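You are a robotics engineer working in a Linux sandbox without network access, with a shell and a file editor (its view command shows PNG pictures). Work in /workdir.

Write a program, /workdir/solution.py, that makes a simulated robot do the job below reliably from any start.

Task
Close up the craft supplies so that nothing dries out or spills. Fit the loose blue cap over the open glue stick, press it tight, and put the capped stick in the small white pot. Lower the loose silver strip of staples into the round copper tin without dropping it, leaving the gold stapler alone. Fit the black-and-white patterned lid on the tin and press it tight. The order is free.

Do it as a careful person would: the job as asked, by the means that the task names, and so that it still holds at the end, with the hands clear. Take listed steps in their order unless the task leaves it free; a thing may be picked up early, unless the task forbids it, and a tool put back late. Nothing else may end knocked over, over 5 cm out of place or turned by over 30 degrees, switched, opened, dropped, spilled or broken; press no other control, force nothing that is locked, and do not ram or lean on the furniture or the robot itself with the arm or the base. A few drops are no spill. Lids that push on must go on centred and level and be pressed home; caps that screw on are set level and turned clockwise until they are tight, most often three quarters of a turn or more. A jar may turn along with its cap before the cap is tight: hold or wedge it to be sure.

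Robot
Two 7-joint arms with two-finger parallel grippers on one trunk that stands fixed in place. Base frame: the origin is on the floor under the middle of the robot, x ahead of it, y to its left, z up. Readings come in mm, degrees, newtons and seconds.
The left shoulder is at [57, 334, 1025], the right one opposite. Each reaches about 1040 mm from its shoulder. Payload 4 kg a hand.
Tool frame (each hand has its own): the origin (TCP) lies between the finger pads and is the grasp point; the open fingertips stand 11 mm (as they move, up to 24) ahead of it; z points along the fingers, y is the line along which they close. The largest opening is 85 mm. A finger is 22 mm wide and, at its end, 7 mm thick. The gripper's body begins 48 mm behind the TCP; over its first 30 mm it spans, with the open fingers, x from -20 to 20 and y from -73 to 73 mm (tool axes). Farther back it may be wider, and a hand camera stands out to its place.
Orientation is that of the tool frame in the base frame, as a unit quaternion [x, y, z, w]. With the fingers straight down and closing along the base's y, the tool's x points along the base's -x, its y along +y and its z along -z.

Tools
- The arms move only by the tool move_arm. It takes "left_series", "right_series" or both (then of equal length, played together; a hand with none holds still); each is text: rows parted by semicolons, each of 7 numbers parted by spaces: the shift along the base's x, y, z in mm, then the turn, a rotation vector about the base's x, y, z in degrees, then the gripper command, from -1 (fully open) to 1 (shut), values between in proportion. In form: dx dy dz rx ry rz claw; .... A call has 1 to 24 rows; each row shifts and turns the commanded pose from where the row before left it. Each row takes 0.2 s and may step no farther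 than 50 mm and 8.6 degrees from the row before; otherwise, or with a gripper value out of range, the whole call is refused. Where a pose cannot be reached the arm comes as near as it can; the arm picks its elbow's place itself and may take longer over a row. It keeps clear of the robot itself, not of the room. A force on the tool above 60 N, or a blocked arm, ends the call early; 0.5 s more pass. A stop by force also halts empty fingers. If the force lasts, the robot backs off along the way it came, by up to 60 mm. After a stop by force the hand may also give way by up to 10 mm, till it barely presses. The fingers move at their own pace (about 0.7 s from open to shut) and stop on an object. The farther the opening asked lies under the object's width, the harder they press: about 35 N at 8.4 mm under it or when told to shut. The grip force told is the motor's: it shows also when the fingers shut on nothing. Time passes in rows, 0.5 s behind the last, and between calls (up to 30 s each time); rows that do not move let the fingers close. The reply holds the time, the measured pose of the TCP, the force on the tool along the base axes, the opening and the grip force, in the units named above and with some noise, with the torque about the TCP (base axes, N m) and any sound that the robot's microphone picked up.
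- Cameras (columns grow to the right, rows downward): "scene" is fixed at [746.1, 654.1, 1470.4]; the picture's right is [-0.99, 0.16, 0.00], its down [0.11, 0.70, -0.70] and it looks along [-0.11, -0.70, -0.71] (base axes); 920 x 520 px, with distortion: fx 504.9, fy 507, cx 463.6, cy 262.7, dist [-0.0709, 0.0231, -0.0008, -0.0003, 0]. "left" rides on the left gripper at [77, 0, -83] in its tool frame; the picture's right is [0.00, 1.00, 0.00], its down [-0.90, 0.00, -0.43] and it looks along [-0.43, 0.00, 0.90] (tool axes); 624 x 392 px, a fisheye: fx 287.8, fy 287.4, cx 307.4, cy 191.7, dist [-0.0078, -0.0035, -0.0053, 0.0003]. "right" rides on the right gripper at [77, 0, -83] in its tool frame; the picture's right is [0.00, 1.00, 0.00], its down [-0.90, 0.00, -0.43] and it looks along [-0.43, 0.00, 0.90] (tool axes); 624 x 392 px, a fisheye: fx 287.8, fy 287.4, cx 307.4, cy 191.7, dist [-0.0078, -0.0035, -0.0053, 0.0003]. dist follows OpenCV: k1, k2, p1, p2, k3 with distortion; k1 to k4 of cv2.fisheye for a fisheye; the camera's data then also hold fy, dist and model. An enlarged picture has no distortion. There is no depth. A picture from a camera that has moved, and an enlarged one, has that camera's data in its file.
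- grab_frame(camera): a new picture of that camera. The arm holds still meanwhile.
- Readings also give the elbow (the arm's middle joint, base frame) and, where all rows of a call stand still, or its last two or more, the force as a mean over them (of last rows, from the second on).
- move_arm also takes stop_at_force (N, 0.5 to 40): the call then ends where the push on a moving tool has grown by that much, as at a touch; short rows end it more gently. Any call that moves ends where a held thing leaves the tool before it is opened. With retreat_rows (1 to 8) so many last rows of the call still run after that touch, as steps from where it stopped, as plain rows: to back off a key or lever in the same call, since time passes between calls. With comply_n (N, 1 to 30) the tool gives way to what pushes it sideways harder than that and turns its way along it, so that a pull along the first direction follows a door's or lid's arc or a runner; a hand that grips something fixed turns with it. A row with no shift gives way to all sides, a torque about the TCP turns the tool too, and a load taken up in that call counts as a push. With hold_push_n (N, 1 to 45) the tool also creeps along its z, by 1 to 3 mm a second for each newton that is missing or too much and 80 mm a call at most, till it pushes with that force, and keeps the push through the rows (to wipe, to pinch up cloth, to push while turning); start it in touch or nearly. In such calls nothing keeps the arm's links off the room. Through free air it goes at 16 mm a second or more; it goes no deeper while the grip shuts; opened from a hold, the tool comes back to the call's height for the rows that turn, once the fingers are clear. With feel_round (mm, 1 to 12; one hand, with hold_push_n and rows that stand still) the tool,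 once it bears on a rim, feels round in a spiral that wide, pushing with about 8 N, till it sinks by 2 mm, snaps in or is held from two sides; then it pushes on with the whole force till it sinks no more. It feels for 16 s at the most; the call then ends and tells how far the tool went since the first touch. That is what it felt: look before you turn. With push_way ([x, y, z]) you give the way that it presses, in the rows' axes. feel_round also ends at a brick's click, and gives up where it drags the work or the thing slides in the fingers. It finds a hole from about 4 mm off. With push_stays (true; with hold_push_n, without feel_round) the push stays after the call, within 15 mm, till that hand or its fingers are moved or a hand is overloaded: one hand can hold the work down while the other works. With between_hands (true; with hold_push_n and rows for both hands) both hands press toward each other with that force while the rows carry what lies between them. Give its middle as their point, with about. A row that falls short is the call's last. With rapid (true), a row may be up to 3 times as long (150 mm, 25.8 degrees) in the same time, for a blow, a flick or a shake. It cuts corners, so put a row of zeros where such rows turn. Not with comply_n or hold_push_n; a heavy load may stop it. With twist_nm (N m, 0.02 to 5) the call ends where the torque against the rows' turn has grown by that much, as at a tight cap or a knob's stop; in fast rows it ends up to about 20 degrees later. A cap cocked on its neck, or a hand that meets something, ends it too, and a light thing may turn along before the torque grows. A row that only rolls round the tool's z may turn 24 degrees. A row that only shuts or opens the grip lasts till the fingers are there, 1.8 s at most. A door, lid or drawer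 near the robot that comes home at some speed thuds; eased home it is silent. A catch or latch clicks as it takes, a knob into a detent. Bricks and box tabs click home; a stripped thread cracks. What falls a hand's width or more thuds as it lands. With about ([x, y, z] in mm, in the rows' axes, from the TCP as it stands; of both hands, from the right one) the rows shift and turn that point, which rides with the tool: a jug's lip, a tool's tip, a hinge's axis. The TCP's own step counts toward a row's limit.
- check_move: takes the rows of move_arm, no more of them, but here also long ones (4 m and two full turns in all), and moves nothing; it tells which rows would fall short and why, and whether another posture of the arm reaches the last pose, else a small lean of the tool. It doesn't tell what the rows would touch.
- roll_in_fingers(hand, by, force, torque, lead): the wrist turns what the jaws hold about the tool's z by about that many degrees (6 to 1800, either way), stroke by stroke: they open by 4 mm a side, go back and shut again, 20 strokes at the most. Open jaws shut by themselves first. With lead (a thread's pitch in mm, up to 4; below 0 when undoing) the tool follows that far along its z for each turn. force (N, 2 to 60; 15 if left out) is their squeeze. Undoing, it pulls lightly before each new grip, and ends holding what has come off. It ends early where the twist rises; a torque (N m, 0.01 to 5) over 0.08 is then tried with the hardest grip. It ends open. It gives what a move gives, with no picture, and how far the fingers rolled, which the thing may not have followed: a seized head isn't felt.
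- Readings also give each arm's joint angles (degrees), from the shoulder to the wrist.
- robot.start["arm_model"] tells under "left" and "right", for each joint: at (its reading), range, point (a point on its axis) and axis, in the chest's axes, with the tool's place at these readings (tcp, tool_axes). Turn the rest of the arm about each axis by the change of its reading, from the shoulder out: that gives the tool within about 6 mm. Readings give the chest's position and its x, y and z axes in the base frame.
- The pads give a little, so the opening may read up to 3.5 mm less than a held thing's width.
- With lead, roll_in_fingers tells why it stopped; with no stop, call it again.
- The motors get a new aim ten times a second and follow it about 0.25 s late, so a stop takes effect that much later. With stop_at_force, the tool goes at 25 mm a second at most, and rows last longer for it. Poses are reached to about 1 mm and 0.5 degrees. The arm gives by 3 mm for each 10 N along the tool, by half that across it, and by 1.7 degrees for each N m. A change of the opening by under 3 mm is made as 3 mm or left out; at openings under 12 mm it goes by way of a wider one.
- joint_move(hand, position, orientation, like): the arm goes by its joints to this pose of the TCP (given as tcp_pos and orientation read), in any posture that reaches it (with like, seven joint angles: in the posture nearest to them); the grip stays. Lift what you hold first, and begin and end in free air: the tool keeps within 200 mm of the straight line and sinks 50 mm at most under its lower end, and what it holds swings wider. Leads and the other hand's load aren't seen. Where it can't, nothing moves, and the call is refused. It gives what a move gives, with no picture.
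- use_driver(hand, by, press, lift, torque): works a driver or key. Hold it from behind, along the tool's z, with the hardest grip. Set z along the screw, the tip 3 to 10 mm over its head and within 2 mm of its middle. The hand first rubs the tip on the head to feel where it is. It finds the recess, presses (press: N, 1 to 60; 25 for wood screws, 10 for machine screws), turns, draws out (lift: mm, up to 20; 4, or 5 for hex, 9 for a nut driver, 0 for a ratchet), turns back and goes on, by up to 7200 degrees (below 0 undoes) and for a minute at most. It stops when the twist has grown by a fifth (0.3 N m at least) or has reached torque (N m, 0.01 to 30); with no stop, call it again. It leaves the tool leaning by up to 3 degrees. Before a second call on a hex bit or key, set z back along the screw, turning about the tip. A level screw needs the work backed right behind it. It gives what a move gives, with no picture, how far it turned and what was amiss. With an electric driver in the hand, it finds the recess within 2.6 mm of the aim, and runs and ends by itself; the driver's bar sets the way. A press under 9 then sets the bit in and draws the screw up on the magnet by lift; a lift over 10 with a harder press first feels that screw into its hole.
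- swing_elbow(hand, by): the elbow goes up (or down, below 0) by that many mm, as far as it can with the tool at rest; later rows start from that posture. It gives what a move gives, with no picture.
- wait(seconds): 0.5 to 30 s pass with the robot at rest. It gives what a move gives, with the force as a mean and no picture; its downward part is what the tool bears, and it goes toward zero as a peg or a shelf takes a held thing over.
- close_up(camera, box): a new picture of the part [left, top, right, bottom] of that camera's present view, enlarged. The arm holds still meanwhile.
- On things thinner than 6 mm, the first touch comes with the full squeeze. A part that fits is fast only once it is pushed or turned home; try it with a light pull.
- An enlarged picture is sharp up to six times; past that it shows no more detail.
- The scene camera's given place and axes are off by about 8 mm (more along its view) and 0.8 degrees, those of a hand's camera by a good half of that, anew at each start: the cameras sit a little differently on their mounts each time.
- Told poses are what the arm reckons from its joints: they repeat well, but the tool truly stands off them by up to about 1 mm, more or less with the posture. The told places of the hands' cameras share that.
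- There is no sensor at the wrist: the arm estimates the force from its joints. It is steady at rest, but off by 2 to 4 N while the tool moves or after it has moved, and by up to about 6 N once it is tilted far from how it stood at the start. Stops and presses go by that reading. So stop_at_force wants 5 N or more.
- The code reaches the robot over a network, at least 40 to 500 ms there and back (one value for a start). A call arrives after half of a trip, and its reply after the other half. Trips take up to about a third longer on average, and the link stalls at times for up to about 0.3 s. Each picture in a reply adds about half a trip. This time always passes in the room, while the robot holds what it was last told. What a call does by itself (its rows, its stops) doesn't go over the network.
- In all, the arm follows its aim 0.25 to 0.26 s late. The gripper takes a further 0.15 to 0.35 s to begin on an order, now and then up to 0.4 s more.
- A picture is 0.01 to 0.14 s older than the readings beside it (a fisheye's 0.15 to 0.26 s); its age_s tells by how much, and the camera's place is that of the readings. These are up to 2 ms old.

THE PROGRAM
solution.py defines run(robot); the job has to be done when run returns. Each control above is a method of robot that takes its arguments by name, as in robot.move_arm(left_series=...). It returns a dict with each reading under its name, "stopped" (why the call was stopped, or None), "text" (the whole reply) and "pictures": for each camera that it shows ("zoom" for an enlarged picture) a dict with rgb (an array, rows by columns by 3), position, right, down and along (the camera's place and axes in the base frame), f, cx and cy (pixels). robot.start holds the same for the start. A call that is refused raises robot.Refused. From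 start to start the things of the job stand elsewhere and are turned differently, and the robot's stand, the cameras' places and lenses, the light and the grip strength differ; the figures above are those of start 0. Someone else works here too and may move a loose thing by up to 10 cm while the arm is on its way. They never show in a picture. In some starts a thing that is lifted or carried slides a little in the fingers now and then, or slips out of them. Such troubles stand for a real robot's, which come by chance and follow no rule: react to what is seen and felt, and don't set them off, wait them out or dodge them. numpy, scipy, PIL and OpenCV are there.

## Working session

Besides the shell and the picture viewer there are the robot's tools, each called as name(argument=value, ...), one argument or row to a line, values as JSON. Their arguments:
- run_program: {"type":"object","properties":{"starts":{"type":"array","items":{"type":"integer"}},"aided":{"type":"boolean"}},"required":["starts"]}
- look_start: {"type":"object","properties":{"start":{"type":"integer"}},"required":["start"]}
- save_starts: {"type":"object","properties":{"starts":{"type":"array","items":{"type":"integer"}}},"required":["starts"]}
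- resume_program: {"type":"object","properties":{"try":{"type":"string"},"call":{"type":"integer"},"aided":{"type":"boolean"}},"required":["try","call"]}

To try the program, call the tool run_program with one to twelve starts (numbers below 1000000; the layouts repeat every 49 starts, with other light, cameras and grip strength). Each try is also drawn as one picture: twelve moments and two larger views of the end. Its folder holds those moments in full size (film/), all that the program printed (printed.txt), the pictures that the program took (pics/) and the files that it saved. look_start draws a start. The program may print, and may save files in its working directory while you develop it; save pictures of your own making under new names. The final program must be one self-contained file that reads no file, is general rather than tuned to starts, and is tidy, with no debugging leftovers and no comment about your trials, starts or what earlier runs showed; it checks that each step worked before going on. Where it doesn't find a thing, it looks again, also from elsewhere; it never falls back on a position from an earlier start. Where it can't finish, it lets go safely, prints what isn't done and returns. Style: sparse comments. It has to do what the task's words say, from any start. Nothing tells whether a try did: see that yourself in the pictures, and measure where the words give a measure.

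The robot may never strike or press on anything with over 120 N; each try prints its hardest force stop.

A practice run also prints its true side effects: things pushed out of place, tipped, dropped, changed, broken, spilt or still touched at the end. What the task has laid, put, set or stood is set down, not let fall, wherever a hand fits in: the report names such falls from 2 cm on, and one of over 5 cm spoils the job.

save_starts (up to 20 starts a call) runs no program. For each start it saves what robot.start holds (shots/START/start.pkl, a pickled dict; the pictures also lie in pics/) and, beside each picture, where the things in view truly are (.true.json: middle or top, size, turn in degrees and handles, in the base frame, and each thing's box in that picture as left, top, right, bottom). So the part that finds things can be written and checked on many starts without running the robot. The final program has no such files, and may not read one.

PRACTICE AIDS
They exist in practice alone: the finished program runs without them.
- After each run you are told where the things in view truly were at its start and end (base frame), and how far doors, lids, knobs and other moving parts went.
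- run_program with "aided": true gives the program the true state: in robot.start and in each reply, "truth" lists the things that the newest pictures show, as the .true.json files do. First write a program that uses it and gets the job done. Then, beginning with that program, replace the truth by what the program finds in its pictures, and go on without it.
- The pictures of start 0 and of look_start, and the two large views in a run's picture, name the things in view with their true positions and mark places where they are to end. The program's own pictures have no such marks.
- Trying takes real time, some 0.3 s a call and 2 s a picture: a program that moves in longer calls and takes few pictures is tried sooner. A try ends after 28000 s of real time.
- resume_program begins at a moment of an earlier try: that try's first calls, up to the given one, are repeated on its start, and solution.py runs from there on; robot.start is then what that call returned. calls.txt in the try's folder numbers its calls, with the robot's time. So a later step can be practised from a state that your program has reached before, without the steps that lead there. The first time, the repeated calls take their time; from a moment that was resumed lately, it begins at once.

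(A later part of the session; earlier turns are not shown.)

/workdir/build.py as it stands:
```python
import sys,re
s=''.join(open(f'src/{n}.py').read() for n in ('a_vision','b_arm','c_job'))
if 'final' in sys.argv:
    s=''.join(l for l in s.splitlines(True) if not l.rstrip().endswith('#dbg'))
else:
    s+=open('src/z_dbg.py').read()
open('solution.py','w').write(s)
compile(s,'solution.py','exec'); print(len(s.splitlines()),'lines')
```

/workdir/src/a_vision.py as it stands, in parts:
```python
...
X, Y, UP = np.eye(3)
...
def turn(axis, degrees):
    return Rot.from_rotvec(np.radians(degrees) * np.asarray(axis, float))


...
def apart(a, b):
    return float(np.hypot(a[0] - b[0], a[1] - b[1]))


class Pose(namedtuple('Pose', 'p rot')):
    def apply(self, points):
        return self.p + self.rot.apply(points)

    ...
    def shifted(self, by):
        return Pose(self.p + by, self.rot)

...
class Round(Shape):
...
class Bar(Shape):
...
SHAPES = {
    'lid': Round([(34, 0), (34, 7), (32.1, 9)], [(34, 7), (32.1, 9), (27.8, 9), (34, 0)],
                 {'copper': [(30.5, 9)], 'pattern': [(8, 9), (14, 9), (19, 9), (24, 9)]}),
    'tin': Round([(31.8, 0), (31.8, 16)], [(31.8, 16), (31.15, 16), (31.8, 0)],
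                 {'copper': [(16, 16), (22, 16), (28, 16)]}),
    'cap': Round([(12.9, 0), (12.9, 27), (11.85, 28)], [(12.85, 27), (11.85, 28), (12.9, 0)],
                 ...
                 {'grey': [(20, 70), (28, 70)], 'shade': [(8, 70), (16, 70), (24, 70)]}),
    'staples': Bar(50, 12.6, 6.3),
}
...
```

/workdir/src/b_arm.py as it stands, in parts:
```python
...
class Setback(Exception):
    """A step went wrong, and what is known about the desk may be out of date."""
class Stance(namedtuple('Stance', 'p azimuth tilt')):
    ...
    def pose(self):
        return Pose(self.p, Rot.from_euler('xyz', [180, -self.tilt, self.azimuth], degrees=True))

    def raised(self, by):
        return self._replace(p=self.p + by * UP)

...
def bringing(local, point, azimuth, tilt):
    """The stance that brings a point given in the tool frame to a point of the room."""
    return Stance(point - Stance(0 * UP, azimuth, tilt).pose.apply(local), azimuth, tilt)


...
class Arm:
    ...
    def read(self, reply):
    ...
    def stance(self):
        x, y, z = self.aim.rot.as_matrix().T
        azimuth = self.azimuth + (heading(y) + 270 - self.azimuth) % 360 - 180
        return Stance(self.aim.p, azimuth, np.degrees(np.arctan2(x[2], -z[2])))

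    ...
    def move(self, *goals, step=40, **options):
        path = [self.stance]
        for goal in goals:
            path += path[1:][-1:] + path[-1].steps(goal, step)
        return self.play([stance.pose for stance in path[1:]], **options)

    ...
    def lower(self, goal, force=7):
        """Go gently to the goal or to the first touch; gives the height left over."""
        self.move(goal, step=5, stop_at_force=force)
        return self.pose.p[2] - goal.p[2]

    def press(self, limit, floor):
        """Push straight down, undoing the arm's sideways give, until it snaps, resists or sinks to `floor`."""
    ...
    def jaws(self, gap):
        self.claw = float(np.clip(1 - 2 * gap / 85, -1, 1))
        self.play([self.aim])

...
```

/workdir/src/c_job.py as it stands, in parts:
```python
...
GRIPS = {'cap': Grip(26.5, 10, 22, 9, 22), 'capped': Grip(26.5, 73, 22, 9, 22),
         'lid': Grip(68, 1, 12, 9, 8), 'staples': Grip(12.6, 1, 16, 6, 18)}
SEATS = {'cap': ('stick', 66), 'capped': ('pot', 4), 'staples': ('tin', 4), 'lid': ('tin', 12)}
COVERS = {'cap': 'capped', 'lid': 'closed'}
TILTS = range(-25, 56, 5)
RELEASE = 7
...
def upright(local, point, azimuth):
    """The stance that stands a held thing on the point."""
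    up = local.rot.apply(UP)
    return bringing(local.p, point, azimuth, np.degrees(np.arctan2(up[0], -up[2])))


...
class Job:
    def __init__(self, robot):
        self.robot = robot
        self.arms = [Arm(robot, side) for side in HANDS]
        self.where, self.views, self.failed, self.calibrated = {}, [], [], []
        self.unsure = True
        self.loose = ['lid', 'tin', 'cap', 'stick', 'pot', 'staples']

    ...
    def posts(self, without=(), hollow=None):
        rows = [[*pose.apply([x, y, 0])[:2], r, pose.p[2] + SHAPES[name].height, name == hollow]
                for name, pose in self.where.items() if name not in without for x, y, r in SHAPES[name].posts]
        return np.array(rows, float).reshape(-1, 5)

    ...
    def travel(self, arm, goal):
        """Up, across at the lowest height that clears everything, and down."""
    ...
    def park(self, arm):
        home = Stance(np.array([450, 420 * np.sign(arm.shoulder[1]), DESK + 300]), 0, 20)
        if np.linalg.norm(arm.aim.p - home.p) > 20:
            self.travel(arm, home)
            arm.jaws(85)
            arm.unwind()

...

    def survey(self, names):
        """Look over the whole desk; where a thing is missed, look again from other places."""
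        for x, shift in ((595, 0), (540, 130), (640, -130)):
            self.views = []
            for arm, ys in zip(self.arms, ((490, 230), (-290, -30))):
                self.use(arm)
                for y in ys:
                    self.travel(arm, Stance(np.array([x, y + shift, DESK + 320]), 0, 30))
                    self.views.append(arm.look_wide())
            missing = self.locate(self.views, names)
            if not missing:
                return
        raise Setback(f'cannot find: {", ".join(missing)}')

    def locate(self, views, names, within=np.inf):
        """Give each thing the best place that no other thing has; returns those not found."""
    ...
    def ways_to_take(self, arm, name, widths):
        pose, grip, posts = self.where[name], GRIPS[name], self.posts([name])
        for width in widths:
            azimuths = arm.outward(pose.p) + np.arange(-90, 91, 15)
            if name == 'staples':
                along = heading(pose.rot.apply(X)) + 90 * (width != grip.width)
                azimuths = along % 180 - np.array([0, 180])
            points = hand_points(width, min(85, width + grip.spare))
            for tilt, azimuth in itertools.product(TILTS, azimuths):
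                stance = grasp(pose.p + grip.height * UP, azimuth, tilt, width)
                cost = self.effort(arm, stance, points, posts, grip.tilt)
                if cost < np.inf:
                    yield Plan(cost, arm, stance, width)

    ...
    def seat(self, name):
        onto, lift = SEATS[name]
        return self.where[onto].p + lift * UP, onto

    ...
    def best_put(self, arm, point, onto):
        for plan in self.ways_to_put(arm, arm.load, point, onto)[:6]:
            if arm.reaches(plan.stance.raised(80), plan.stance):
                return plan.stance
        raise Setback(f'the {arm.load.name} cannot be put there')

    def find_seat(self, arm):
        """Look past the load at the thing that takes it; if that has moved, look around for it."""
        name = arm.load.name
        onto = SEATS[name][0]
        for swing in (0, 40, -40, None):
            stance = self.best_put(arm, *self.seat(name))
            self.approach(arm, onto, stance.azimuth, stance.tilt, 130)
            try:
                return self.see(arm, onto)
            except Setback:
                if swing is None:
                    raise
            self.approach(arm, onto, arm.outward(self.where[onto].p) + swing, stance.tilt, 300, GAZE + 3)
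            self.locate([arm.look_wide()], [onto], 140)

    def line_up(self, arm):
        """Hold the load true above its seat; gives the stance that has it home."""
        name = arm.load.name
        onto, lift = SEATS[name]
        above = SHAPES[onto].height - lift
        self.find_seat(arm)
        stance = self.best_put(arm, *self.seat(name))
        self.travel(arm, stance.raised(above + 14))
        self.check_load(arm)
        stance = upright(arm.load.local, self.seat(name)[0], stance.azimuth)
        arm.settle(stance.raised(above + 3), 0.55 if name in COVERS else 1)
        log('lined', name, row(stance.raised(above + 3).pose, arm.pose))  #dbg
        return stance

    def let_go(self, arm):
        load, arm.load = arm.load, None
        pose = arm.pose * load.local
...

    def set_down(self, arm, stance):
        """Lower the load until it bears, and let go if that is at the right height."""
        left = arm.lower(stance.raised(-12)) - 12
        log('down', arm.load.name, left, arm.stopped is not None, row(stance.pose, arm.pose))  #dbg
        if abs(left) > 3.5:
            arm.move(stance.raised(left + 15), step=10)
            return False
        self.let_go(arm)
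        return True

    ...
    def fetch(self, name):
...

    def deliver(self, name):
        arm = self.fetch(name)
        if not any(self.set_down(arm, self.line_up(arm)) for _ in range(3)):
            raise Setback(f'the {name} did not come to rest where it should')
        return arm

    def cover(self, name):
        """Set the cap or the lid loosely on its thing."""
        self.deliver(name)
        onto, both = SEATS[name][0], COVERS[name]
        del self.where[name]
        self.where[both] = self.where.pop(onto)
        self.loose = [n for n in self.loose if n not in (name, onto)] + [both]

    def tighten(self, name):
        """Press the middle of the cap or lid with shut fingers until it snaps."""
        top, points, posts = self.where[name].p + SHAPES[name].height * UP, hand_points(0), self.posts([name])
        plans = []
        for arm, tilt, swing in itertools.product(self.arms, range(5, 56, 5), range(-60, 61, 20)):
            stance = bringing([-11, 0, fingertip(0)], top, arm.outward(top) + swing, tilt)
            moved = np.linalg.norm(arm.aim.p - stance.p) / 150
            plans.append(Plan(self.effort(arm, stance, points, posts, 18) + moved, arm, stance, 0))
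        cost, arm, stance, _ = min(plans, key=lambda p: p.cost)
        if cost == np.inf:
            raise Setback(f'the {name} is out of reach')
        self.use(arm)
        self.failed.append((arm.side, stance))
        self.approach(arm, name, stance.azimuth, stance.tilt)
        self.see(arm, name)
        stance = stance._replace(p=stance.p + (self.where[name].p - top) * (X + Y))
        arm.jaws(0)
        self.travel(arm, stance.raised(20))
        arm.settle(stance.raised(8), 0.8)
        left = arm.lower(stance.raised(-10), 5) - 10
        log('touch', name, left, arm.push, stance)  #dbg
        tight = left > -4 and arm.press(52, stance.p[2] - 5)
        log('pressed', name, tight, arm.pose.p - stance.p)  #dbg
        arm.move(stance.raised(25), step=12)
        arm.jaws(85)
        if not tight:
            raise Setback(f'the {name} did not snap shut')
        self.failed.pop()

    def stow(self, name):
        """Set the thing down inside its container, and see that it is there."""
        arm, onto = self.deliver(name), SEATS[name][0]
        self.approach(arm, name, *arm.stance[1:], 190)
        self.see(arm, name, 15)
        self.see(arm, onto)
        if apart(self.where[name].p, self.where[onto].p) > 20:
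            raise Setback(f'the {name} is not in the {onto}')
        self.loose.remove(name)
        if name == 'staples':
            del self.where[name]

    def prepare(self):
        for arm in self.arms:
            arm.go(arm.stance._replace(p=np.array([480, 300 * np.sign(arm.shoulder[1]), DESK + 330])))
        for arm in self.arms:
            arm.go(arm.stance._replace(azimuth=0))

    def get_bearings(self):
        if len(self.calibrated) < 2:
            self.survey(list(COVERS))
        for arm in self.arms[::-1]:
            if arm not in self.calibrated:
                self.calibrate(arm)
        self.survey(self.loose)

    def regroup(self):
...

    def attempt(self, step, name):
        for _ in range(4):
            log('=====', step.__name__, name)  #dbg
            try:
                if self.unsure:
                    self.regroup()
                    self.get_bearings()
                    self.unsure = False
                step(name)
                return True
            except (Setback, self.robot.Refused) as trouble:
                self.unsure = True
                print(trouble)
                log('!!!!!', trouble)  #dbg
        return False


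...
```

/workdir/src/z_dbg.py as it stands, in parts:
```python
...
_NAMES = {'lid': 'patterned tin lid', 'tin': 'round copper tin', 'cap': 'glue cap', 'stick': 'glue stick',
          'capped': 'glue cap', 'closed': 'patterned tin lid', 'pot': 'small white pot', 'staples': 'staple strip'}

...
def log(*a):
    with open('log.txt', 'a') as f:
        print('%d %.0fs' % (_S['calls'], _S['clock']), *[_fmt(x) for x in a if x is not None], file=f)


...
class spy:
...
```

View /workdir/tmp/m.png

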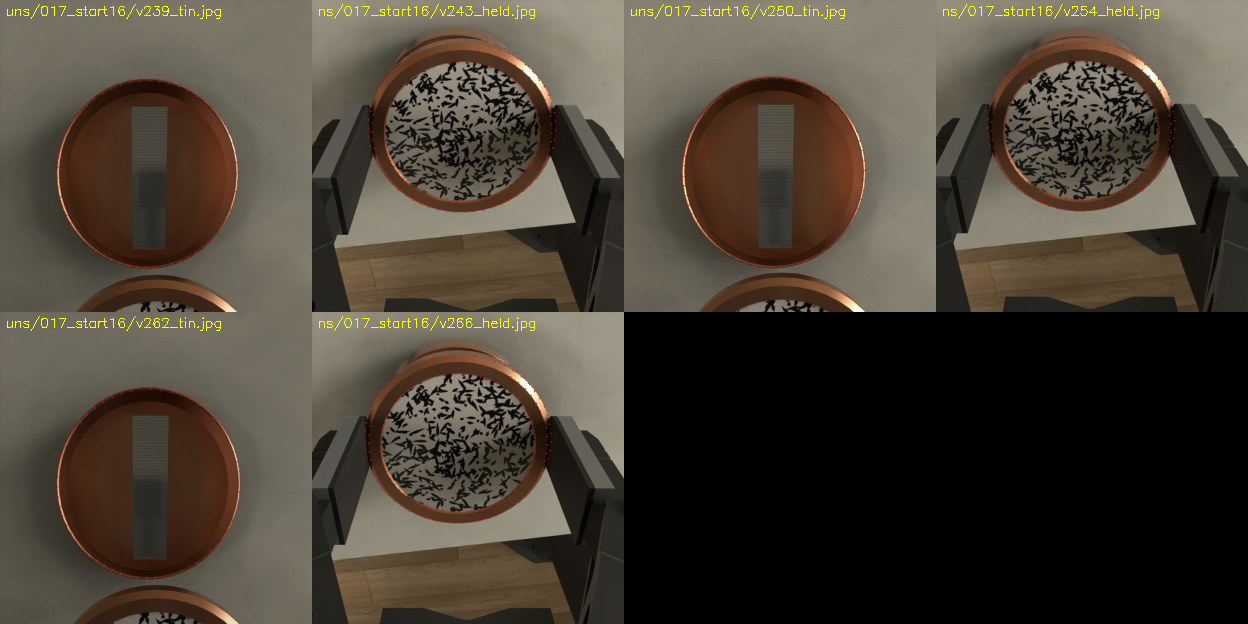

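```bash
cd /workdir && grep -h "grasp" runs/017_*/log.txt | cut -c1-60 | paste - - - - ; awk '$1>=243 && $1<=246' runs/017_start16/trace.txt | cut -c1-200; grep -n "^24[3-5]" runs/017_start16/calls.txt | cut -c1-100
cat > solution.py <<'EOF'
import numpy as np
def run(robot):
    r=robot.start; p0=np.array(r['left_tcp_pos']); c=1-2*59/85
    def mv(d,n=1,**k):
        return robot.move_arm(left_series=';'.join(['%.2f %.2f %.2f 0 0 0 %.3f'%(*(np.array(d)/n),c)]*n),**k)
    out=[]
    for dx,dy in [(0,0),(0,1),(0,-1),(1,0),(-1,0),(0,2),(0,-2),(2,0),(-2,0),(0,0)]:
        for k in range(2):
            r=mv(p0+[dx,dy,3]-r['left_tcp_pos'],2)
        r=mv([0,0,-3]); a=np.array(r['left_tcp_pos'])-p0
        r=mv([0,0,-15],3,stop_at_force=7); b=np.array(r['left_tcp_pos'])-p0
        print(a.round(1),b.round(1),r['left_ft_force'],r['left_finger_gap'])
        r=mv([0,0,10],2)
EOF
```

```text
92 143s grasp cap 26.90 [-0.03  0.3  -0.26]	141 198s grasp capped 26.90 [ 0.    0.28 -0.05]	95 155s grasp cap 26.40 [ 0.38 -0.17 -0.26]	150 220s grasp capped 26.40 [-0.07 -0.4   0.95]
192 275s grasp staples 12.30 [-0.22  0.5   0.51]	234 325s grasp lid 67.20 [0.27 0.09 0.52]	94 139s grasp cap 26.50 [0.28 0.12 0.54]	151 205s grasp capped 26.70 [ 0.13  0.08 -0.34]
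191 254s grasp staples 12.40 [-0.01 -0.38 -0.1 ]	229 297s grasp lid 69.10 [0.08 0.01 0.51]	95 128s grasp cap 26.10 [ 0.48  0.39 -0.06]	145 182s grasp capped 26.40 [ 0.    0.01 -0.05]
183 223s grasp staples 12.30 [0.23 0.69 0.21]	222 261s grasp lid 68.40 [-0.31 -0.3   0.31]		
244 l 2 [  0.32   1.09 -11.3    0.     0.     0.  ] [630.8, 253.9, 788.5] [ 0.07 -9.66 -7.6 ] [-0.2, 0.9, -0.1] 67.2 24.1 [-16  54 -42  88  49  46 -37]
245 l 4 [  0.   0. -19.   0.   0.   0.] [631.0, 253.7, 785.6] [ 0.08 -9.66 -7.72] [0.1, 0.7, -0.5] 67.2 23.4 [-16  55 -42  88  50  46 -37]
246 l 2 [ 0.05  0.18 15.   -0.11 -0.27 -0.01] [630.7, 253.7, 801.0] [ -0.27 -10.02  -7.46] [0.4, -0.4, -0.3] 67.2 23.4 [-17  53 -44  88  49  47 -36]
243:243 334.1 s close_up
244:244 335.7 s move_arm
245:245 337.0 s move_arm
```

resume_program(
  try="017_start16",
  call=244,
  aided=true,
)

```text
start 16: the program ran to its end; ended at 392 s after 50 calls; force stops 0; side effects: charm tin/cap is still touched; picture: runs/018_start16/film.png
truly, at the start (base frame, mm): glue stick middle [773.0, -376.0, 790.0], turned -50.0 degrees; staple strip middle [612.0, -204.0, 753.0], turned 150.0 degrees; copper tin top [632.0, 254.0, 751.0], turned 175.0 degrees; round copper tin middle [632.0, 254.0, 758.0], turned 175.0 degrees; patterned tin lid middle [610.0, 17.0, 754.0], turned -90.0 degrees
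truly, at the end (base frame, mm): glue stick middle [775.0, -154.0, 794.0], turned -32.0 degrees; white cup top [776.0, -154.0, 754.0], turned 33.0 degrees; staple strip middle [633.0, 252.0, 757.0], turned 173.0 degrees; copper tin top [634.0, 252.0, 751.0], turned 176.0 degrees; round copper tin middle [634.0, 252.0, 758.0], turned 176.0 degrees; patterned tin lid middle [631.0, 255.0, 781.0], turned -68.0 degrees; pen cap middle [849.0, 390.0, 756.0], turned -88.0 degrees; black journal pen middle [847.0, 444.0, 755.0], turned -88.0 degrees; curl of backing paper middle [916.0, 112.0, 753.0], its own corners [[945.0, 122.0, 750.0], [897.0, 85.0, 750.0], [897.0, 85.0, 756.0], [945.0, 122.0, 756.0]], 77% lying open; meadow sticker photo middle [916.0, 473.0, 751.0], turned -90.0 degrees; bead page marker middle [942.0, 29.0, 755.0], turned to 0.4 degrees (shut -100.0, open 100.0); bead page marker middle [943.0, 12.0, 755.0], turned to 0.4 degrees (shut -100.0, open 100.0); wide lime tape roll middle [1031.0, 341.0, 766.0], turned 67.0 degrees; beach sticker photo middle [916.0, 557.0, 751.0], turned -90.0 degrees; floral washi strip middle [992.0, 470.0, 751.0], turned -89.0 degrees; small white pot middle [776.0, -154.0, 785.0], turned 33.0 degrees
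truly, parts that move: bead page marker turns from -100 (shut) to 100 (open) degrees: 0.4 at the start, 0.4 to 0.4 on the way, 0.4 at the end; bead page marker turns from -100 (shut) to 100 (open) degrees: 0.4 at the start, 0.4 to 0.4 on the way, 0.4 at the end; bead page marker turns from -100 (shut) to 100 (open) degrees: 0.4 at the start, 0.4 to 0.4 on the way, 0.4 at the end
[-0.1 -0.1 -0.5] [ 0.2 -0.3 -3.5] [1.8, 0.8, -0.4] 67.2
[-0.2  1.2 -0.3] [ 0.5  1.4 -3.3] [1.5, 1.0, 0.2] 67.2
[ 0.1 -0.9 -0.1] [ 0.5 -0.5 -3.3] [-1.7, 0.2, 2.1] 67.2
[ 1.2 -0.2  0.3] [ 1.3 -0.1 -3.8] [-0.9, 0.5, 2.5] 67.2
[-0.8 -0.6  0. ] [ 0.  -0.3 -3.6] [-0.9, 0.2, 1.2] 67.2
[0.  2.2 0.4] [ 0.5  2.  -4.2] [-1.0, 0.2, 0.7] 67.2
[ 0.5 -1.3 -0.2] [ 1.  -0.7 -4.3] [0.0, 0.4, 1.1] 67.2
[ 1.5 -0.5 -0.4] [ 2.  -0.3 -4.2] [0.3, 1.6, 2.0] 67.2
[-1.6 -0.5  1.1] [-1.2 -0.4 -4.2] [0.2, 0.4, 2.3] 67.2
[-0.4  0.7  0.1] [ 0.2  0.5 -4.4] [0.6, 1.0, 2.1] 67.2
```

```bash
cd /workdir && cat > solution.py <<'EOF'
import numpy as np
def run(robot):
    r=robot.start; p0=np.array(r['left_tcp_pos']); c=1-2*59/85
    def mv(d,n=1,**k):
        return robot.move_arm(left_series=';'.join(['%.2f %.2f %.2f 0 0 0 %.3f'%(*(np.array(d)/n),c)]*n),**k)
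    r=mv([0,0,-15],3,stop_at_force=7); print((np.array(r['left_tcp_pos'])-p0).round(1))
    t=r['clock']
    r=mv([0,0,0],2,hold_push_n=9,feel_round=4,push_way=[0,0,-1]); print((np.array(r['left_tcp_pos'])-p0).round(1),r['clock']-t,r['left_ft_force'],r['stopped'])
    print([l for l in r['text'].split('\n') if not l.startswith(('left_','right_','chest','clock'))])
EOF
```

```text
(no output)
```

resume_program(
  try="017_start16",
  call=244,
  aided=true,
)

```text
start 16: the program ran to its end; ended at 354 s after 2 calls; force stops 0; side effects: charm tin/cap is still touched; picture: runs/019_start16/film.png
truly, at the start (base frame, mm): glue stick middle [773.0, -376.0, 790.0], turned -50.0 degrees; staple strip middle [612.0, -204.0, 753.0], turned 150.0 degrees; copper tin top [632.0, 254.0, 751.0], turned 175.0 degrees; round copper tin middle [632.0, 254.0, 758.0], turned 175.0 degrees; patterned tin lid middle [610.0, 17.0, 754.0], turned -90.0 degrees
truly, at the end (base frame, mm): glue stick middle [775.0, -154.0, 794.0], turned -32.0 degrees; white cup top [776.0, -154.0, 754.0], turned 33.0 degrees; copper tin top [628.0, 251.0, 751.0], turned 176.0 degrees; round copper tin middle [628.0, 251.0, 758.0], turned 176.0 degrees; patterned tin lid middle [631.0, 252.0, 770.0], turned -68.0 degrees; pen cap middle [849.0, 390.0, 756.0], turned -88.0 degrees; black journal pen middle [847.0, 444.0, 755.0], turned -88.0 degrees; curl of backing paper middle [916.0, 112.0, 753.0], its own corners [[945.0, 122.0, 750.0], [897.0, 85.0, 750.0], [897.0, 85.0, 756.0], [945.0, 122.0, 756.0]], 77% lying open; meadow sticker photo middle [916.0, 473.0, 751.0], turned -90.0 degrees; bead page marker middle [942.0, 29.0, 755.0], turned to 0.4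 degrees (shut -100.0, open 100.0); bead page marker middle [943.0, 12.0, 755.0], turned to 0.4 degrees (shut -100.0, open 100.0); wide lime tape roll middle [1031.0, 341.0, 766.0], turned 67.0 degrees; beach sticker photo middle [916.0, 557.0, 751.0], turned -90.0 degrees; floral washi strip middle [992.0, 470.0, 751.0], turned -89.0 degrees; small white pot middle [776.0, -154.0, 785.0], turned 33.0 degrees; glue cap middle [775.0, -154.0, 833.0], turned -83.0 degrees
truly, parts that move: bead page marker turns from -100 (shut) to 100 (open) degrees: 0.4 at the start, 0.4 to 0.4 on the way, 0.4 at the end; bead page marker turns from -100 (shut) to 100 (open) degrees: 0.4 at the start, 0.4 to 0.4 on the way, 0.4 at the end
[ 0.5 -0.3 -3.1]
[-0.7 -1.8 -4.3] 17.399999999999977 [0.6, 1.1, 9.8] None
["left joints allow a turn about the tool's z of: [220.0, -220.0]", 'the left tool went since the first touch: [-1.2, -1.6, -0.5]']
```

```bash
cd /workdir && cat > tmp/hook.py <<'EOF'
import numpy as np
from scipy.spatial.transform import Rotation as Rot
def run(robot):
    S={'r':robot.start}; c=1-2*59/85
    u=np.array([np.cos(np.radians(-7.6)),np.sin(np.radians(-7.6)),0]); UP=np.array([0,0,1.]); v=np.cross(UP,u); ax=np.cross(u,UP)
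    pos=lambda: np.array(S['r']['left_tcp_pos'])
    p0=pos(); foot=np.array([0.6,-1.5,-19.8]); cmd={'p':p0.copy(),'a':0}
    def go(way,**k):
        rows=[]
        for f,a,n in way:   # f: foot centre relative to rim centre (first guess), a: tilt
            p=p0+foot-3*UP+f-Rot.from_rotvec(np.radians(a)*ax).apply(foot)
            rows+=['%.3f %.3f %.3f %.3f %.3f %.3f %.3f'%(*((p-cmd['p'])/n),*((a-cmd['a'])*ax/n),c)]*n
            cmd.update(p=p,a=a)
        S['r']=robot.move_arm(left_series=';'.join(rows),**k)
        if S['r']['stopped']: cmd['p']=pos()
    ref=np.zeros(3); A=9; dip=3; h=34*np.sin(np.radians(A))-dip
    for du,dv in [(0,0),(0,1.5),(0,-1.5),(-1.5,0),(1.5,0),(0,2.5),(0,-2.5),(1,1.5),(-1,-1.5),(0,0)]:
        o=ref+du*u+dv*v
        go([(o+9*UP,0,2),(o-3.5*u+10*UP,A,2)])
        go([(o-3.5*u+h*UP,A,3),(o-3.5*u+h*UP,A,1),(o+3*u+h*UP,A,4),(o+3*u+h*UP,A,1),(o+3*u-2.5*UP,0,5)])
        f=S['r']['left_ft_force']
        go([(o+3*u-14*UP,0,3)],stop_at_force=7)
        print(du,dv,'below rim %.1f'%(p0[2]-3-pos()[2]),f,(pos()-p0-o-3*u).round(1))
        ref=(pos()-p0)*[1,1,0]
        go([(ref+9*UP,0,3)])
EOF
cp tmp/hook.py solution.py
```

```text
(no output)
```

resume_program(
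  try="017_start16",
  call=244,
)

```text
start 16: the program ran to its end; ended at 414 s after 40 calls; force stops 0; side effects: charm tin/cap is still touched; picture: runs/020_start16/film.png
truly, at the start (base frame, mm): glue stick middle [773.0, -376.0, 790.0], turned -50.0 degrees; staple strip middle [612.0, -204.0, 753.0], turned 150.0 degrees; copper tin top [632.0, 254.0, 751.0], turned 175.0 degrees; round copper tin middle [632.0, 254.0, 758.0], turned 175.0 degrees; patterned tin lid middle [610.0, 17.0, 754.0], turned -90.0 degrees
truly, at the end (base frame, mm): glue stick middle [775.0, -154.0, 794.0], turned -32.0 degrees; white cup top [776.0, -154.0, 754.0], turned 33.0 degrees; staple strip middle [659.0, 248.0, 757.0], turned 170.0 degrees; copper tin top [661.0, 250.0, 751.0], turned 172.0 degrees; round copper tin middle [661.0, 250.0, 758.0], turned 172.0 degrees; patterned tin lid middle [659.0, 249.0, 779.0], turned -67.0 degrees; pen cap middle [849.0, 390.0, 756.0], turned -88.0 degrees; black journal pen middle [847.0, 444.0, 755.0], turned -88.0 degrees; curl of backing paper middle [916.0, 112.0, 753.0], its own corners [[945.0, 122.0, 750.0], [897.0, 85.0, 750.0], [897.0, 85.0, 756.0], [945.0, 122.0, 756.0]], 77% lying open; meadow sticker photo middle [916.0, 473.0, 751.0], turned -90.0 degrees; bead page marker middle [942.0, 29.0, 755.0], turned to 0.4 degrees (shut -100.0, open 100.0); bead page marker middle [943.0, 12.0, 755.0], turned to 0.4 degrees (shut -100.0, open 100.0); wide lime tape roll middle [1031.0, 341.0, 766.0], turned 67.0 degrees; floral washi strip middle [992.0, 470.0, 751.0], turned -89.0 degrees; beach sticker photo middle [916.0, 557.0, 751.0], turned -90.0 degrees; torn length of washi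 tape middle [1024.0, 56.0, 767.0], its own corners [[1031.0, 86.0, 755.0], [1048.0, 65.0, 755.0], [1048.0, 65.0, 778.0], [1031.0, 86.0, 778.0]], 19% lying open
truly, parts that move: bead page marker turns from -100 (shut) to 100 (open) degrees: 0.4 at the start, 0.4 to 0.4 on the way, 0.4 at the end; bead page marker turns from -100 (shut) to 100 (open) degrees: 0.4 at the start, 0.4 to 0.4 on the way, 0.4 at the end
0 0 below rim 0.8 [2.1, 1.4, 5.0] [ 0.2 -0.8 -3.8]
0 1.5 below rim 1.5 [0.0, 0.8, 1.6] [-0.4 -0.1 -4.5]
0 -1.5 below rim 1.6 [-0.9, 0.8, 4.3] [-0.2  0.2 -4.6]
-1.5 0 below rim 2.2 [0.1, 0.7, 2.8] [-0.2 -0.3 -5.2]
1.5 0 below rim 1.8 [-0.3, 0.0, 2.2] [ 0.1 -0.  -4.8]
0 2.5 below rim 1.9 [-0.4, 0.6, 4.3] [-0.1  0.2 -4.9]
0 -2.5 below rim 2.4 [0.0, -0.2, 2.9] [-0.6 -0.  -5.4]
1 1.5 below rim 2.1 [1.3, 0.8, 2.1] [-0.1 -0.4 -5.1]
-1 -1.5 below rim 1.8 [-1.2, 0.8, 2.6] [ 0.4 -0.1 -4.8]
0 0 below rim 2.0 [-1.4, 1.1, 2.6] [-0.4 -0.3 -5. ]
```

```bash
cd /workdir && for r in 014_start3 017_start5 017_start9 017_start16; do L=$(grep "grasp lid" runs/$r/log.txt | head -1| cut -d' ' -f1); awk -v L=$L '$1==L' runs/$r/trace.txt | cut -c1-150;  L=$(grep "lined lid" runs/$r/log.txt | head -1| cut -d' ' -f1); awk -v L=$L '$1==L+1' runs/$r/trace.txt | cut -c1-150; done
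python3 - <<'EOF'
s=open('tmp/hook.py').read()
a=s.index("    for du,dv in"); 
s=s[:a]+'''    for yaw in (0,5,5,5,5,5,5,5):
        o=ref
        S['r']=robot.move_arm(left_series='0 0 0 0 0 %.1f %.3f'%(yaw,c),about=[0.6,-1.5,-19.8])
        R=Rot.from_rotvec(np.radians(yaw)*UP); u=R.apply(u); ax=R.apply(ax)
        go([(o+9*UP,0,2),(o-3.5*u+10*UP,A,2)])
        go([(o-3.5*u+h*UP,A,3),(o-3.5*u+h*UP,A,1),(o+2*u+h*UP,A,4),(o+2*u+h*UP,A,1),(o+1.5*u+h*UP,A,1),(o+1.5*u-1*UP,0,5)])
        go([(o+1.5*u-14*UP,0,3)],stop_at_force=7)
        print(yaw,'below rim %.1f'%(p0[2]-3-pos()[2]),S['r']['left_finger_gap'],(pos()-p0-o-1.5*u).round(1))
        ref=o+1.5*u; keep=cmd['p'].copy()
        go([(ref+9*UP,0,3)])
    go([(ref-14*UP,0,5)],stop_at_force=7)
    c=-0.8; go([(cmd['p']-p0+3*UP,0,1)]); go([(ref+30*UP,0,3)])
'''
open('solution.py','w').write(s)
EOF
```

```text
218 l 1 [0. 0. 0. 0. 0. 0.] [690.8, 188.5, 769.8] [ -0.09 -14.92 -12.61] [-0.7, -0.9, 2.9] 69.6 31.4 [ -9  61 -42  79  55  45 -37]
231 l 4 [  0.   0. -17.   0.   0.   0.] [792.9, 283.3, 784.0] [  0.26 -15.05  -3.73] [1.6, 1.6, 1.4] 69.6 32.2 [-12  69 -44  53  50  57 -24]
229 l 1 [0. 0. 0. 0. 0. 0.] [746.8, 87.5, 770.7] [  0.3  -14.75 -19.3 ] [0.7, 0.9, 0.4] 69.1 22.5 [  9  65 -27  55  32  50 -17]
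241 l 4 [  0.   0. -19.   0.   0.   0.] [723.8, 200.8, 782.6] [  0.16 -14.65 -11.13] [0.6, 0.2, -0.5] 69.1 22.3 [ -1  58 -24  70  30  43 -20]
222 l 1 [0. 0. 0. 0. 0. 0.] [715.4, 88.9, 771.3] [ -0.13 -24.65 -19.9 ] [0.4, 1.1, 1.6] 68.4 33.3 [ 10  56 -18  79  35  25 -27]
233 l 4 [  0.   0. -19.   0.   0.   0.] [838.7, 174.1, 783.0] [ -0.35 -24.86 -11.2 ] [-0.6, 0.0, -0.2] 68.4 32.6 [  3  67 -24  50  31  42 -15]
234 l 1 [0. 0. 0. 0. 0. 0.] [608.6, 16.4, 770.1] [  0.13  -9.94 -29.56] [-0.1, 0.1, 1.1] 67.2 23.9 [  8  62 -45  76  53  52 -34]
245 l 4 [  0.   0. -19.   0.   0.   0.] [631.0, 253.7, 785.6] [ 0.08 -9.66 -7.72] [0.1, 0.7, -0.5] 67.2 23.4 [-16  55 -42  88  50  46 -37]
```

resume_program(
  try="017_start16",
  call=244,
)

```text
start 16: the program ran to its end; ended at 412 s after 43 calls; force stops 0; side effects: none; picture: runs/021_start16/film.png
truly, at the start (base frame, mm): glue stick middle [773.0, -376.0, 790.0], turned -50.0 degrees; staple strip middle [612.0, -204.0, 753.0], turned 150.0 degrees; copper tin top [632.0, 254.0, 751.0], turned 175.0 degrees; round copper tin middle [632.0, 254.0, 758.0], turned 175.0 degrees; patterned tin lid middle [610.0, 17.0, 754.0], turned -90.0 degrees
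truly, at the end (base frame, mm): glue stick middle [775.0, -154.0, 794.0], turned -32.0 degrees; white cup top [776.0, -154.0, 754.0], turned 33.0 degrees; copper tin top [646.0, 256.0, 751.0], turned 178.0 degrees; round copper tin middle [646.0, 256.0, 758.0], turned 178.0 degrees; patterned tin lid middle [642.0, 256.0, 769.0], turned -33.0 degrees; pen cap middle [849.0, 390.0, 756.0], turned -88.0 degrees; black journal pen middle [847.0, 444.0, 755.0], turned -88.0 degrees; curl of backing paper middle [916.0, 112.0, 753.0], its own corners [[945.0, 122.0, 750.0], [897.0, 85.0, 750.0], [897.0, 85.0, 756.0], [945.0, 122.0, 756.0]], 77% lying open; meadow sticker photo middle [916.0, 473.0, 751.0], turned -90.0 degrees; bead page marker middle [942.0, 29.0, 755.0], turned to 0.4 degrees (shut -100.0, open 100.0); bead page marker middle [943.0, 12.0, 755.0], turned to 0.4 degrees (shut -100.0, open 100.0); wide lime tape roll middle [1031.0, 341.0, 766.0], turned 67.0 degrees; beach sticker photo middle [916.0, 557.0, 751.0], turned -90.0 degrees; floral washi strip middle [992.0, 470.0, 751.0], turned -89.0 degrees; sticker liner board middle [980.0, 515.0, 751.0], turned -90.0 degrees; glue cap middle [775.0, -154.0, 833.0], turned -83.0 degrees
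truly, parts that move: bead page marker turns from -100 (shut) to 100 (open) degrees: 0.4 at the start, 0.4 to 0.4 on the way, 0.4 at the end; bead page marker turns from -100 (shut) to 100 (open) degrees: 0.4 at the start, 0.4 to 0.4 on the way, 0.4 at the end
0 below rim -0.3 67.2 [ 0.  -0.7 -2.7]
5 below rim 0.4 67.2 [ 0.  -0.4 -3.4]
5 below rim 1.3 67.2 [-0.6  0.3 -4.3]
5 below rim 3.8 67.2 [ 0.6 -0.1 -6.8]
5 below rim 4.5 67.2 [-0.4 -0.5 -7.5]
5 below rim 4.8 67.2 [-0.1  0.4 -7.8]
5 below rim 1.1 67.2 [-0.7 -0.6 -4.1]
5 below rim 1.0 67.2 [ 0.2  0.1 -4. ]
```

```bash
cd /workdir && python3 - <<'EOF'
s=open('tmp/hook.py').read()
a=s.index("    for du,dv in"); 
s=s[:a]+'''    o=ref
    go([(o+9*UP,0,2),(o-3.5*u+10*UP,A,2)])
    go([(o-3.5*u+h*UP,A,3),(o-3.5*u+h*UP,A,1),(o+2*u+h*UP,A,4),(o+2*u+h*UP,A,1),(o+1.5*u+h*UP,A,1),(o+1.5*u-0*UP,0,5)])
    o=o+1.5*u
    go([(o-14*UP,0,3)],stop_at_force=7); print('below rim %.1f'%(p0[2]-3-pos()[2]))
    c=1-2*76/85; S['r']=robot.move_arm(left_series='0 0 0 0 0 0 %.3f'%c); go([(o+30*UP,0,3)])
    c=1; S['r']=robot.move_arm(left_series='0 0 0 0 0 0 1')
    R=Rot.from_quat(S['r']['left_orientation']); tip=R.apply([-11,0,24])
    goal=p0+foot-3*UP+o+9*UP-tip
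    def mv(d,**k): S['r']=robot.move_arm(left_series='%.2f %.2f %.2f 0 0 0 1'%tuple(d),**k)
    mv(goal+4*UP-pos()); mv(-12*UP,stop_at_force=5); print('touch',(pos()-goal).round(1))
    for i in range(24):
        mv((goal-pos())*[.8,.8,0]-2.5*UP); f=S['r']['left_ft_force'][2]
        if i%2 or 'heard' in S['r']['text']: print((pos()-goal).round(1),f,'heard' in S['r']['text'],end=' | ')
        if f>50 or 'heard' in S['r']['text']: break
    mv(40*UP); mv(40*UP)
'''
open('solution.py','w').write(s)
EOF
```

```text
(no output)
```

resume_program(
  try="017_start16",
  call=244,
)

```text
start 16: the program ran to its end; ended at 355 s after 14 calls; force stops 0; side effects: none; picture: runs/022_start16/film.png
truly, at the start (base frame, mm): glue stick middle [773.0, -376.0, 790.0], turned -50.0 degrees; staple strip middle [612.0, -204.0, 753.0], turned 150.0 degrees; copper tin top [632.0, 254.0, 751.0], turned 175.0 degrees; round copper tin middle [632.0, 254.0, 758.0], turned 175.0 degrees; patterned tin lid middle [610.0, 17.0, 754.0], turned -90.0 degrees
truly, at the end (base frame, mm): glue stick middle [775.0, -154.0, 794.0], turned -32.0 degrees; white cup top [776.0, -154.0, 754.0], turned 33.0 degrees; copper tin top [631.0, 253.0, 751.0], turned 175.0 degrees; round copper tin middle [631.0, 253.0, 758.0], turned 175.0 degrees; patterned tin lid middle [631.0, 253.0, 765.0], turned -68.0 degrees; pen cap middle [849.0, 390.0, 756.0], turned -88.0 degrees; black journal pen middle [847.0, 444.0, 755.0], turned -88.0 degrees; curl of backing paper middle [916.0, 112.0, 753.0], its own corners [[945.0, 122.0, 750.0], [897.0, 85.0, 750.0], [897.0, 85.0, 756.0], [945.0, 122.0, 756.0]], 77% lying open; meadow sticker photo middle [916.0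, 473.0, 751.0], turned -90.0 degrees; bead page marker middle [942.0, 29.0, 755.0], turned to 0.4 degrees (shut -100.0, open 100.0); bead page marker middle [943.0, 12.0, 755.0], turned to 0.4 degrees (shut -100.0, open 100.0); wide lime tape roll middle [1031.0, 341.0, 766.0], turned 67.0 degrees; glue cap middle [775.0, -154.0, 833.0], turned -83.0 degrees; beach sticker photo middle [916.0, 557.0, 751.0], turned -90.0 degrees; floral washi strip middle [992.0, 470.0, 751.0], turned -89.0 degrees; small white pot middle [776.0, -154.0, 785.0], turned 33.0 degrees
truly, parts that move: bead page marker turns from -100 (shut) to 100 (open) degrees: 0.4 at the start, 0.4 to 0.4 on the way, 0.4 at the end; bead page marker turns from -100 (shut) to 100 (open) degrees: 0.4 at the start, 0.4 to 0.4 on the way, 0.4 at the end
below rim -0.1
touch [ 0.5  0.2 -1.9]
[ 0.4  0.  -2.4] 6.6 False | [ 0.9 -0.2 -5.8] 9.7 True |
```

```bash
cd /workdir && python3 - <<'EOF'
s=open('solution.py').read()
a=s.index("    o=ref\n"); b=s.index("    go([(o-14*UP,0,3)]")
s=s[:a]+"    o=np.array([0.9,2.0,0])\n    go([(o+8*UP,0,2),(o+3*UP,0,1)]); print((pos()-p0).round(1))\n"+s[b:]
open('solution.py','w').write(s)
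EOF
```

```text
(no output)
```

resume_program(
  try="017_start16",
  call=244,
)

```text
start 16: the program ran to its end; ended at 361 s after 24 calls; force stops 0; side effects: none; picture: runs/023_start16/film.png
truly, at the start (base frame, mm): glue stick middle [773.0, -376.0, 790.0], turned -50.0 degrees; staple strip middle [612.0, -204.0, 753.0], turned 150.0 degrees; copper tin top [632.0, 254.0, 751.0], turned 175.0 degrees; round copper tin middle [632.0, 254.0, 758.0], turned 175.0 degrees; patterned tin lid middle [610.0, 17.0, 754.0], turned -90.0 degrees
truly, at the end (base frame, mm): glue stick middle [775.0, -154.0, 794.0], turned -32.0 degrees; white cup top [776.0, -154.0, 754.0], turned 33.0 degrees; copper tin top [622.0, 257.0, 751.0], turned 175.0 degrees; round copper tin middle [622.0, 257.0, 758.0], turned 175.0 degrees; patterned tin lid middle [622.0, 259.0, 769.0], turned -68.0 degrees; pen cap middle [849.0, 390.0, 756.0], turned -88.0 degrees; black journal pen middle [847.0, 444.0, 755.0], turned -88.0 degrees; curl of backing paper middle [916.0, 112.0, 753.0], its own corners [[945.0, 122.0, 750.0], [897.0, 85.0, 750.0], [897.0, 85.0, 756.0], [945.0, 122.0, 756.0]], 77% lying open; meadow sticker photo middle [916.0, 473.0, 751.0], turned -90.0 degrees; bead page marker middle [942.0, 29.0, 755.0], turned to 0.4 degrees (shut -100.0, open 100.0); bead page marker middle [943.0, 12.0, 755.0], turned to 0.4 degrees (shut -100.0, open 100.0); wide lime tape roll middle [1031.0, 341.0, 766.0], turned 67.0 degrees; beach sticker photo middle [916.0, 557.0, 751.0], turned -90.0 degrees; floral washi strip middle [992.0, 470.0, 751.0], turned -89.0 degrees; glue cap middle [775.0, -154.0, 833.0], turned -83.0 degrees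; small white pot middle [776.0, -154.0, 785.0], turned 33.0 degrees
truly, parts that move: bead page marker turns from -100 (shut) to 100 (open) degrees: 0.4 at the start, 0.4 to 0.4 on the way, 0.4 at the end; bead page marker turns from -100 (shut) to 100 (open) degrees: 0.4 at the start, 0.4 to 0.4 on the way, 0.4 at the end
[0.9 1.5 0.1]
below rim -0.4
touch [ 1.3 -0.1 -1.1]
[ 0.3  0.1 -1.7] 8.1 False | [ 0.4 -0.2 -2. ] 15.7 False | [ 0.6 -0.5 -2.2] 21.2 False | [ 1.  -0.5 -2.4] 28.6 False | [ 1.3 -0.5 -2.3] 35.3 False | [ 1.  -0.1 -2.4] 42.0 False | [ 0.9 -0.1 -2.4] 49.0 False |
```

```bash
cd /workdir && cat > ed.py <<'EOF'
def sub(s,a,b):
    assert s.count(a)==1,(s.count(a),a)
    return s.replace(a,b)
def between(s,a,b,new):
    i=s.index(a); j=s.index(b,i) if b else len(s)
    return s[:i]+new+s[j:]
EOF
python3 - <<'EOF'
from ed import *
s=open('src/a_vision.py').read()
s=sub(s,"    'staples': Bar(","""    'potted': Round([(25, 0), (34, 40), (35.3, 70), (13, 70.1), (13, 97)], [(35, 70), (33, 70)],
                    {'blue': [(4, 97), (9, 97)]}),
    'staples': Bar(""")
open('src/a_vision.py','w').write(s)
s=open('src/z_dbg.py').read()
s=sub(s,"'pot': 'small white pot',","'pot': 'small white pot', 'potted': 'small white pot',")
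open('src/z_dbg.py','w').write(s)

s=open('src/c_job.py').read()
s=sub(s,"def survey(self, names):","def survey(self, names, needed):")
s=sub(s,"missing = self.locate(self.views, names)\n","missing = [name for name in self.locate(self.views, names) if name in needed]\n")
s=sub(s,"""        rows = [[*pose.apply""","""        rows = [[*pose.apply""")
s=sub(s,"pose, grip, posts = self.where[name], GRIPS[name], self.posts([name])\n","""pose, grip = self.where[name], GRIPS[name]
        posts = self.posts([other for other in self.where if apart(self.where[other].p, pose.p) < 8])
""")
s=sub(s,"""    def line_up(self, arm):
""","""    def line_up(self, arm, twist):
""")
s=sub(s,"""        stance = self.best_put(arm, *self.seat(name))
        self.travel(arm, stance.raised(above + 14))
""","""        stance = upright(arm.load.local, self.seat(name)[0], self.best_put(arm, *self.seat(name)).azimuth + twist)
        self.travel(arm, stance.raised(above + 14))
""")
s=sub(s,"0.55 if name in COVERS else 1)","0.55 if name == 'cap' else 1)")
s=sub(s,"""  #dbg
        return stance

""","""  #dbg
        return self.hook(arm, stance) if name == 'lid' else stance

    def hook(self, arm, home):
        \"\"\"Dip the lid's near edge over the rim and nudge the tin with it, which centres the two.\"\"\"
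        ahead = turn(UP, home.azimuth).apply(X)
        rim = self.where['tin'].p + SHAPES['tin'].height * UP

        def held(shift, lift, lean):
            return bringing(arm.load.local.p, rim + shift * ahead + lift * UP, home.azimuth, home.tilt + lean)

        arm.move(held(-3.5, 8, 9), step=5)
        arm.move(held(-3.5, 2.3, 9), held(2, 2.3, 9), held(2, 1.2, 6), held(2, 0.1, 3), held(2, -1, 0), step=2)
        self.where['tin'] = self.where['tin'].shifted(2 * ahead)
        return home._replace(p=home.p + 2 * ahead)

""")
s=sub(s,"def set_down(self, arm, stance):","def set_down(self, arm, stance, proud=3.5):")
s=sub(s,"        if abs(left) > 3.5:\n","        if not -3.5 < left < proud:\n")
s=between(s,"    def deliver(self","        onto, both = SEATS",'''    def deliver(self, name):
        """Bring the thing to rest on its seat; where it catches, try again with it turned a little."""
        arm = self.fetch(name)
        for twist, proud in ((0, 2.2), (10, 2.2), (-10, 2.2), (0, 5.5)):
            if self.set_down(arm, self.line_up(arm, twist), proud if name in COVERS else 3.5):
                return arm
        raise Setback(f'the {name} did not come to rest where it should')

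    def merge(self, name, onto, both):
        del self.where[name]
        self.where[both] = self.where.pop(onto)
        self.loose = [n for n in self.loose if n not in (name, onto)] + [both]

    def cover(self, name):
        """Set the cap or the lid loosely on its thing."""
        self.deliver(name)
''')
s=between(s,"        onto, both = SEATS","    def tighten(",'''        self.merge(name, SEATS[name][0], COVERS[name])

    def reseat(self, both):
        """Take off a cap or lid that stands proud, and set it on anew."""
        name = next(name for name in COVERS if COVERS[name] == both)
        onto, lift = SEATS[name]
        self.where[onto] = self.where.pop(both)
        self.where[name] = self.where[onto].shifted((lift + self.proud.pop(both)) * UP)
        self.loose = [n for n in self.loose if n != both] + [name, onto]
        self.cover(name)

''')
s=between(s,"        left = arm.lower(stance.raised(-10), 5) - 10\n","    def stow(",'''        left = arm.lower(stance.raised(-10), 5) - 10
        log('touch', name, left, arm.push, stance)  #dbg
        snapped = left > -4 and arm.press(52, stance.p[2] - 5)
        log('pressed', name, snapped, arm.pose.p - stance.p)  #dbg
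        if left > -4 and not snapped:
            arm.move(stance.raised(left + 5), step=5)
            left = arm.lower(stance.raised(-10), 5) - 10
            log('touch again', name, left)  #dbg
        arm.move(stance.raised(25), step=12)
        arm.jaws(85)
        if left <= -4:
            raise Setback(f'the fingers missed the {name}')
        self.failed.pop()
        if snapped or left < 1:
            self.tight.append(name)
        else:
            self.proud[name] = left

''')
s=between(s,"        self.loose.remove(name)\n        if name == 'staples':","    def prepare(","        self.merge(name, onto, 'potted' if onto == 'pot' else onto)\n\n")
s=sub(s,"""    def get_bearings(self):
        if len(self.calibrated) < 2:
            self.survey(list(COVERS))
""","""    def get_bearings(self, needed):
        if len(self.calibrated) < 2:
            self.survey(COVERS, COVERS)
""")
s=sub(s,"        self.survey(self.loose)\n","        self.survey(self.loose, needed)\n")
s=sub(s,"        self.unsure = True\n        self.loose = [","        self.unsure, self.tight, self.proud = True, [], {}\n        self.loose = [")
s=between(s,"    def attempt(self",None,'''    def next_step(self, chore):
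        for name in chore:
            if name in self.loose and name in COVERS:
                return self.cover, name
            if name in self.proud:
                return self.reseat, name
            if name in self.loose and name in COVERS.values() and name not in self.tight:
                return self.tighten, name
            if name in self.loose and name in SEATS:
                return self.stow, name
        return None

    def work_at(self, chore):
        """Take the steps of a chore as they fall due; True once none is left."""
        for _ in range(9):
            if not self.next_step(chore):
                break
            try:
                if self.unsure:
                    self.regroup()
                    self.get_bearings(chore)
                    self.unsure = False
                step, name = self.next_step(chore)
                log('=====', step.__name__, name)  #dbg
                step(name)
            except (Setback, self.robot.Refused) as trouble:
                self.unsure = True
                print(trouble)
                log('!!!!!', trouble)  #dbg
        return not self.next_step(chore)


def run(robot):
    robot = spy(robot)  #dbg
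    job = Job(robot)
    job.prepare()
    for chore in CHORES:
        if not job.work_at(chore):
            step, name = job.next_step(chore)
            print(f'not done: {step.__name__} {name}')
    for arm in job.arms:
        job.park(arm)
''')
s=sub(s,"TILTS = range","CHORES = ('cap', 'capped', 'stick', 'pot'), ('staples', 'lid', 'closed', 'tin')\nTILTS = range")
open('src/c_job.py','w').write(s)
EOF
python3 build.py
```

```text
1185 lines
```

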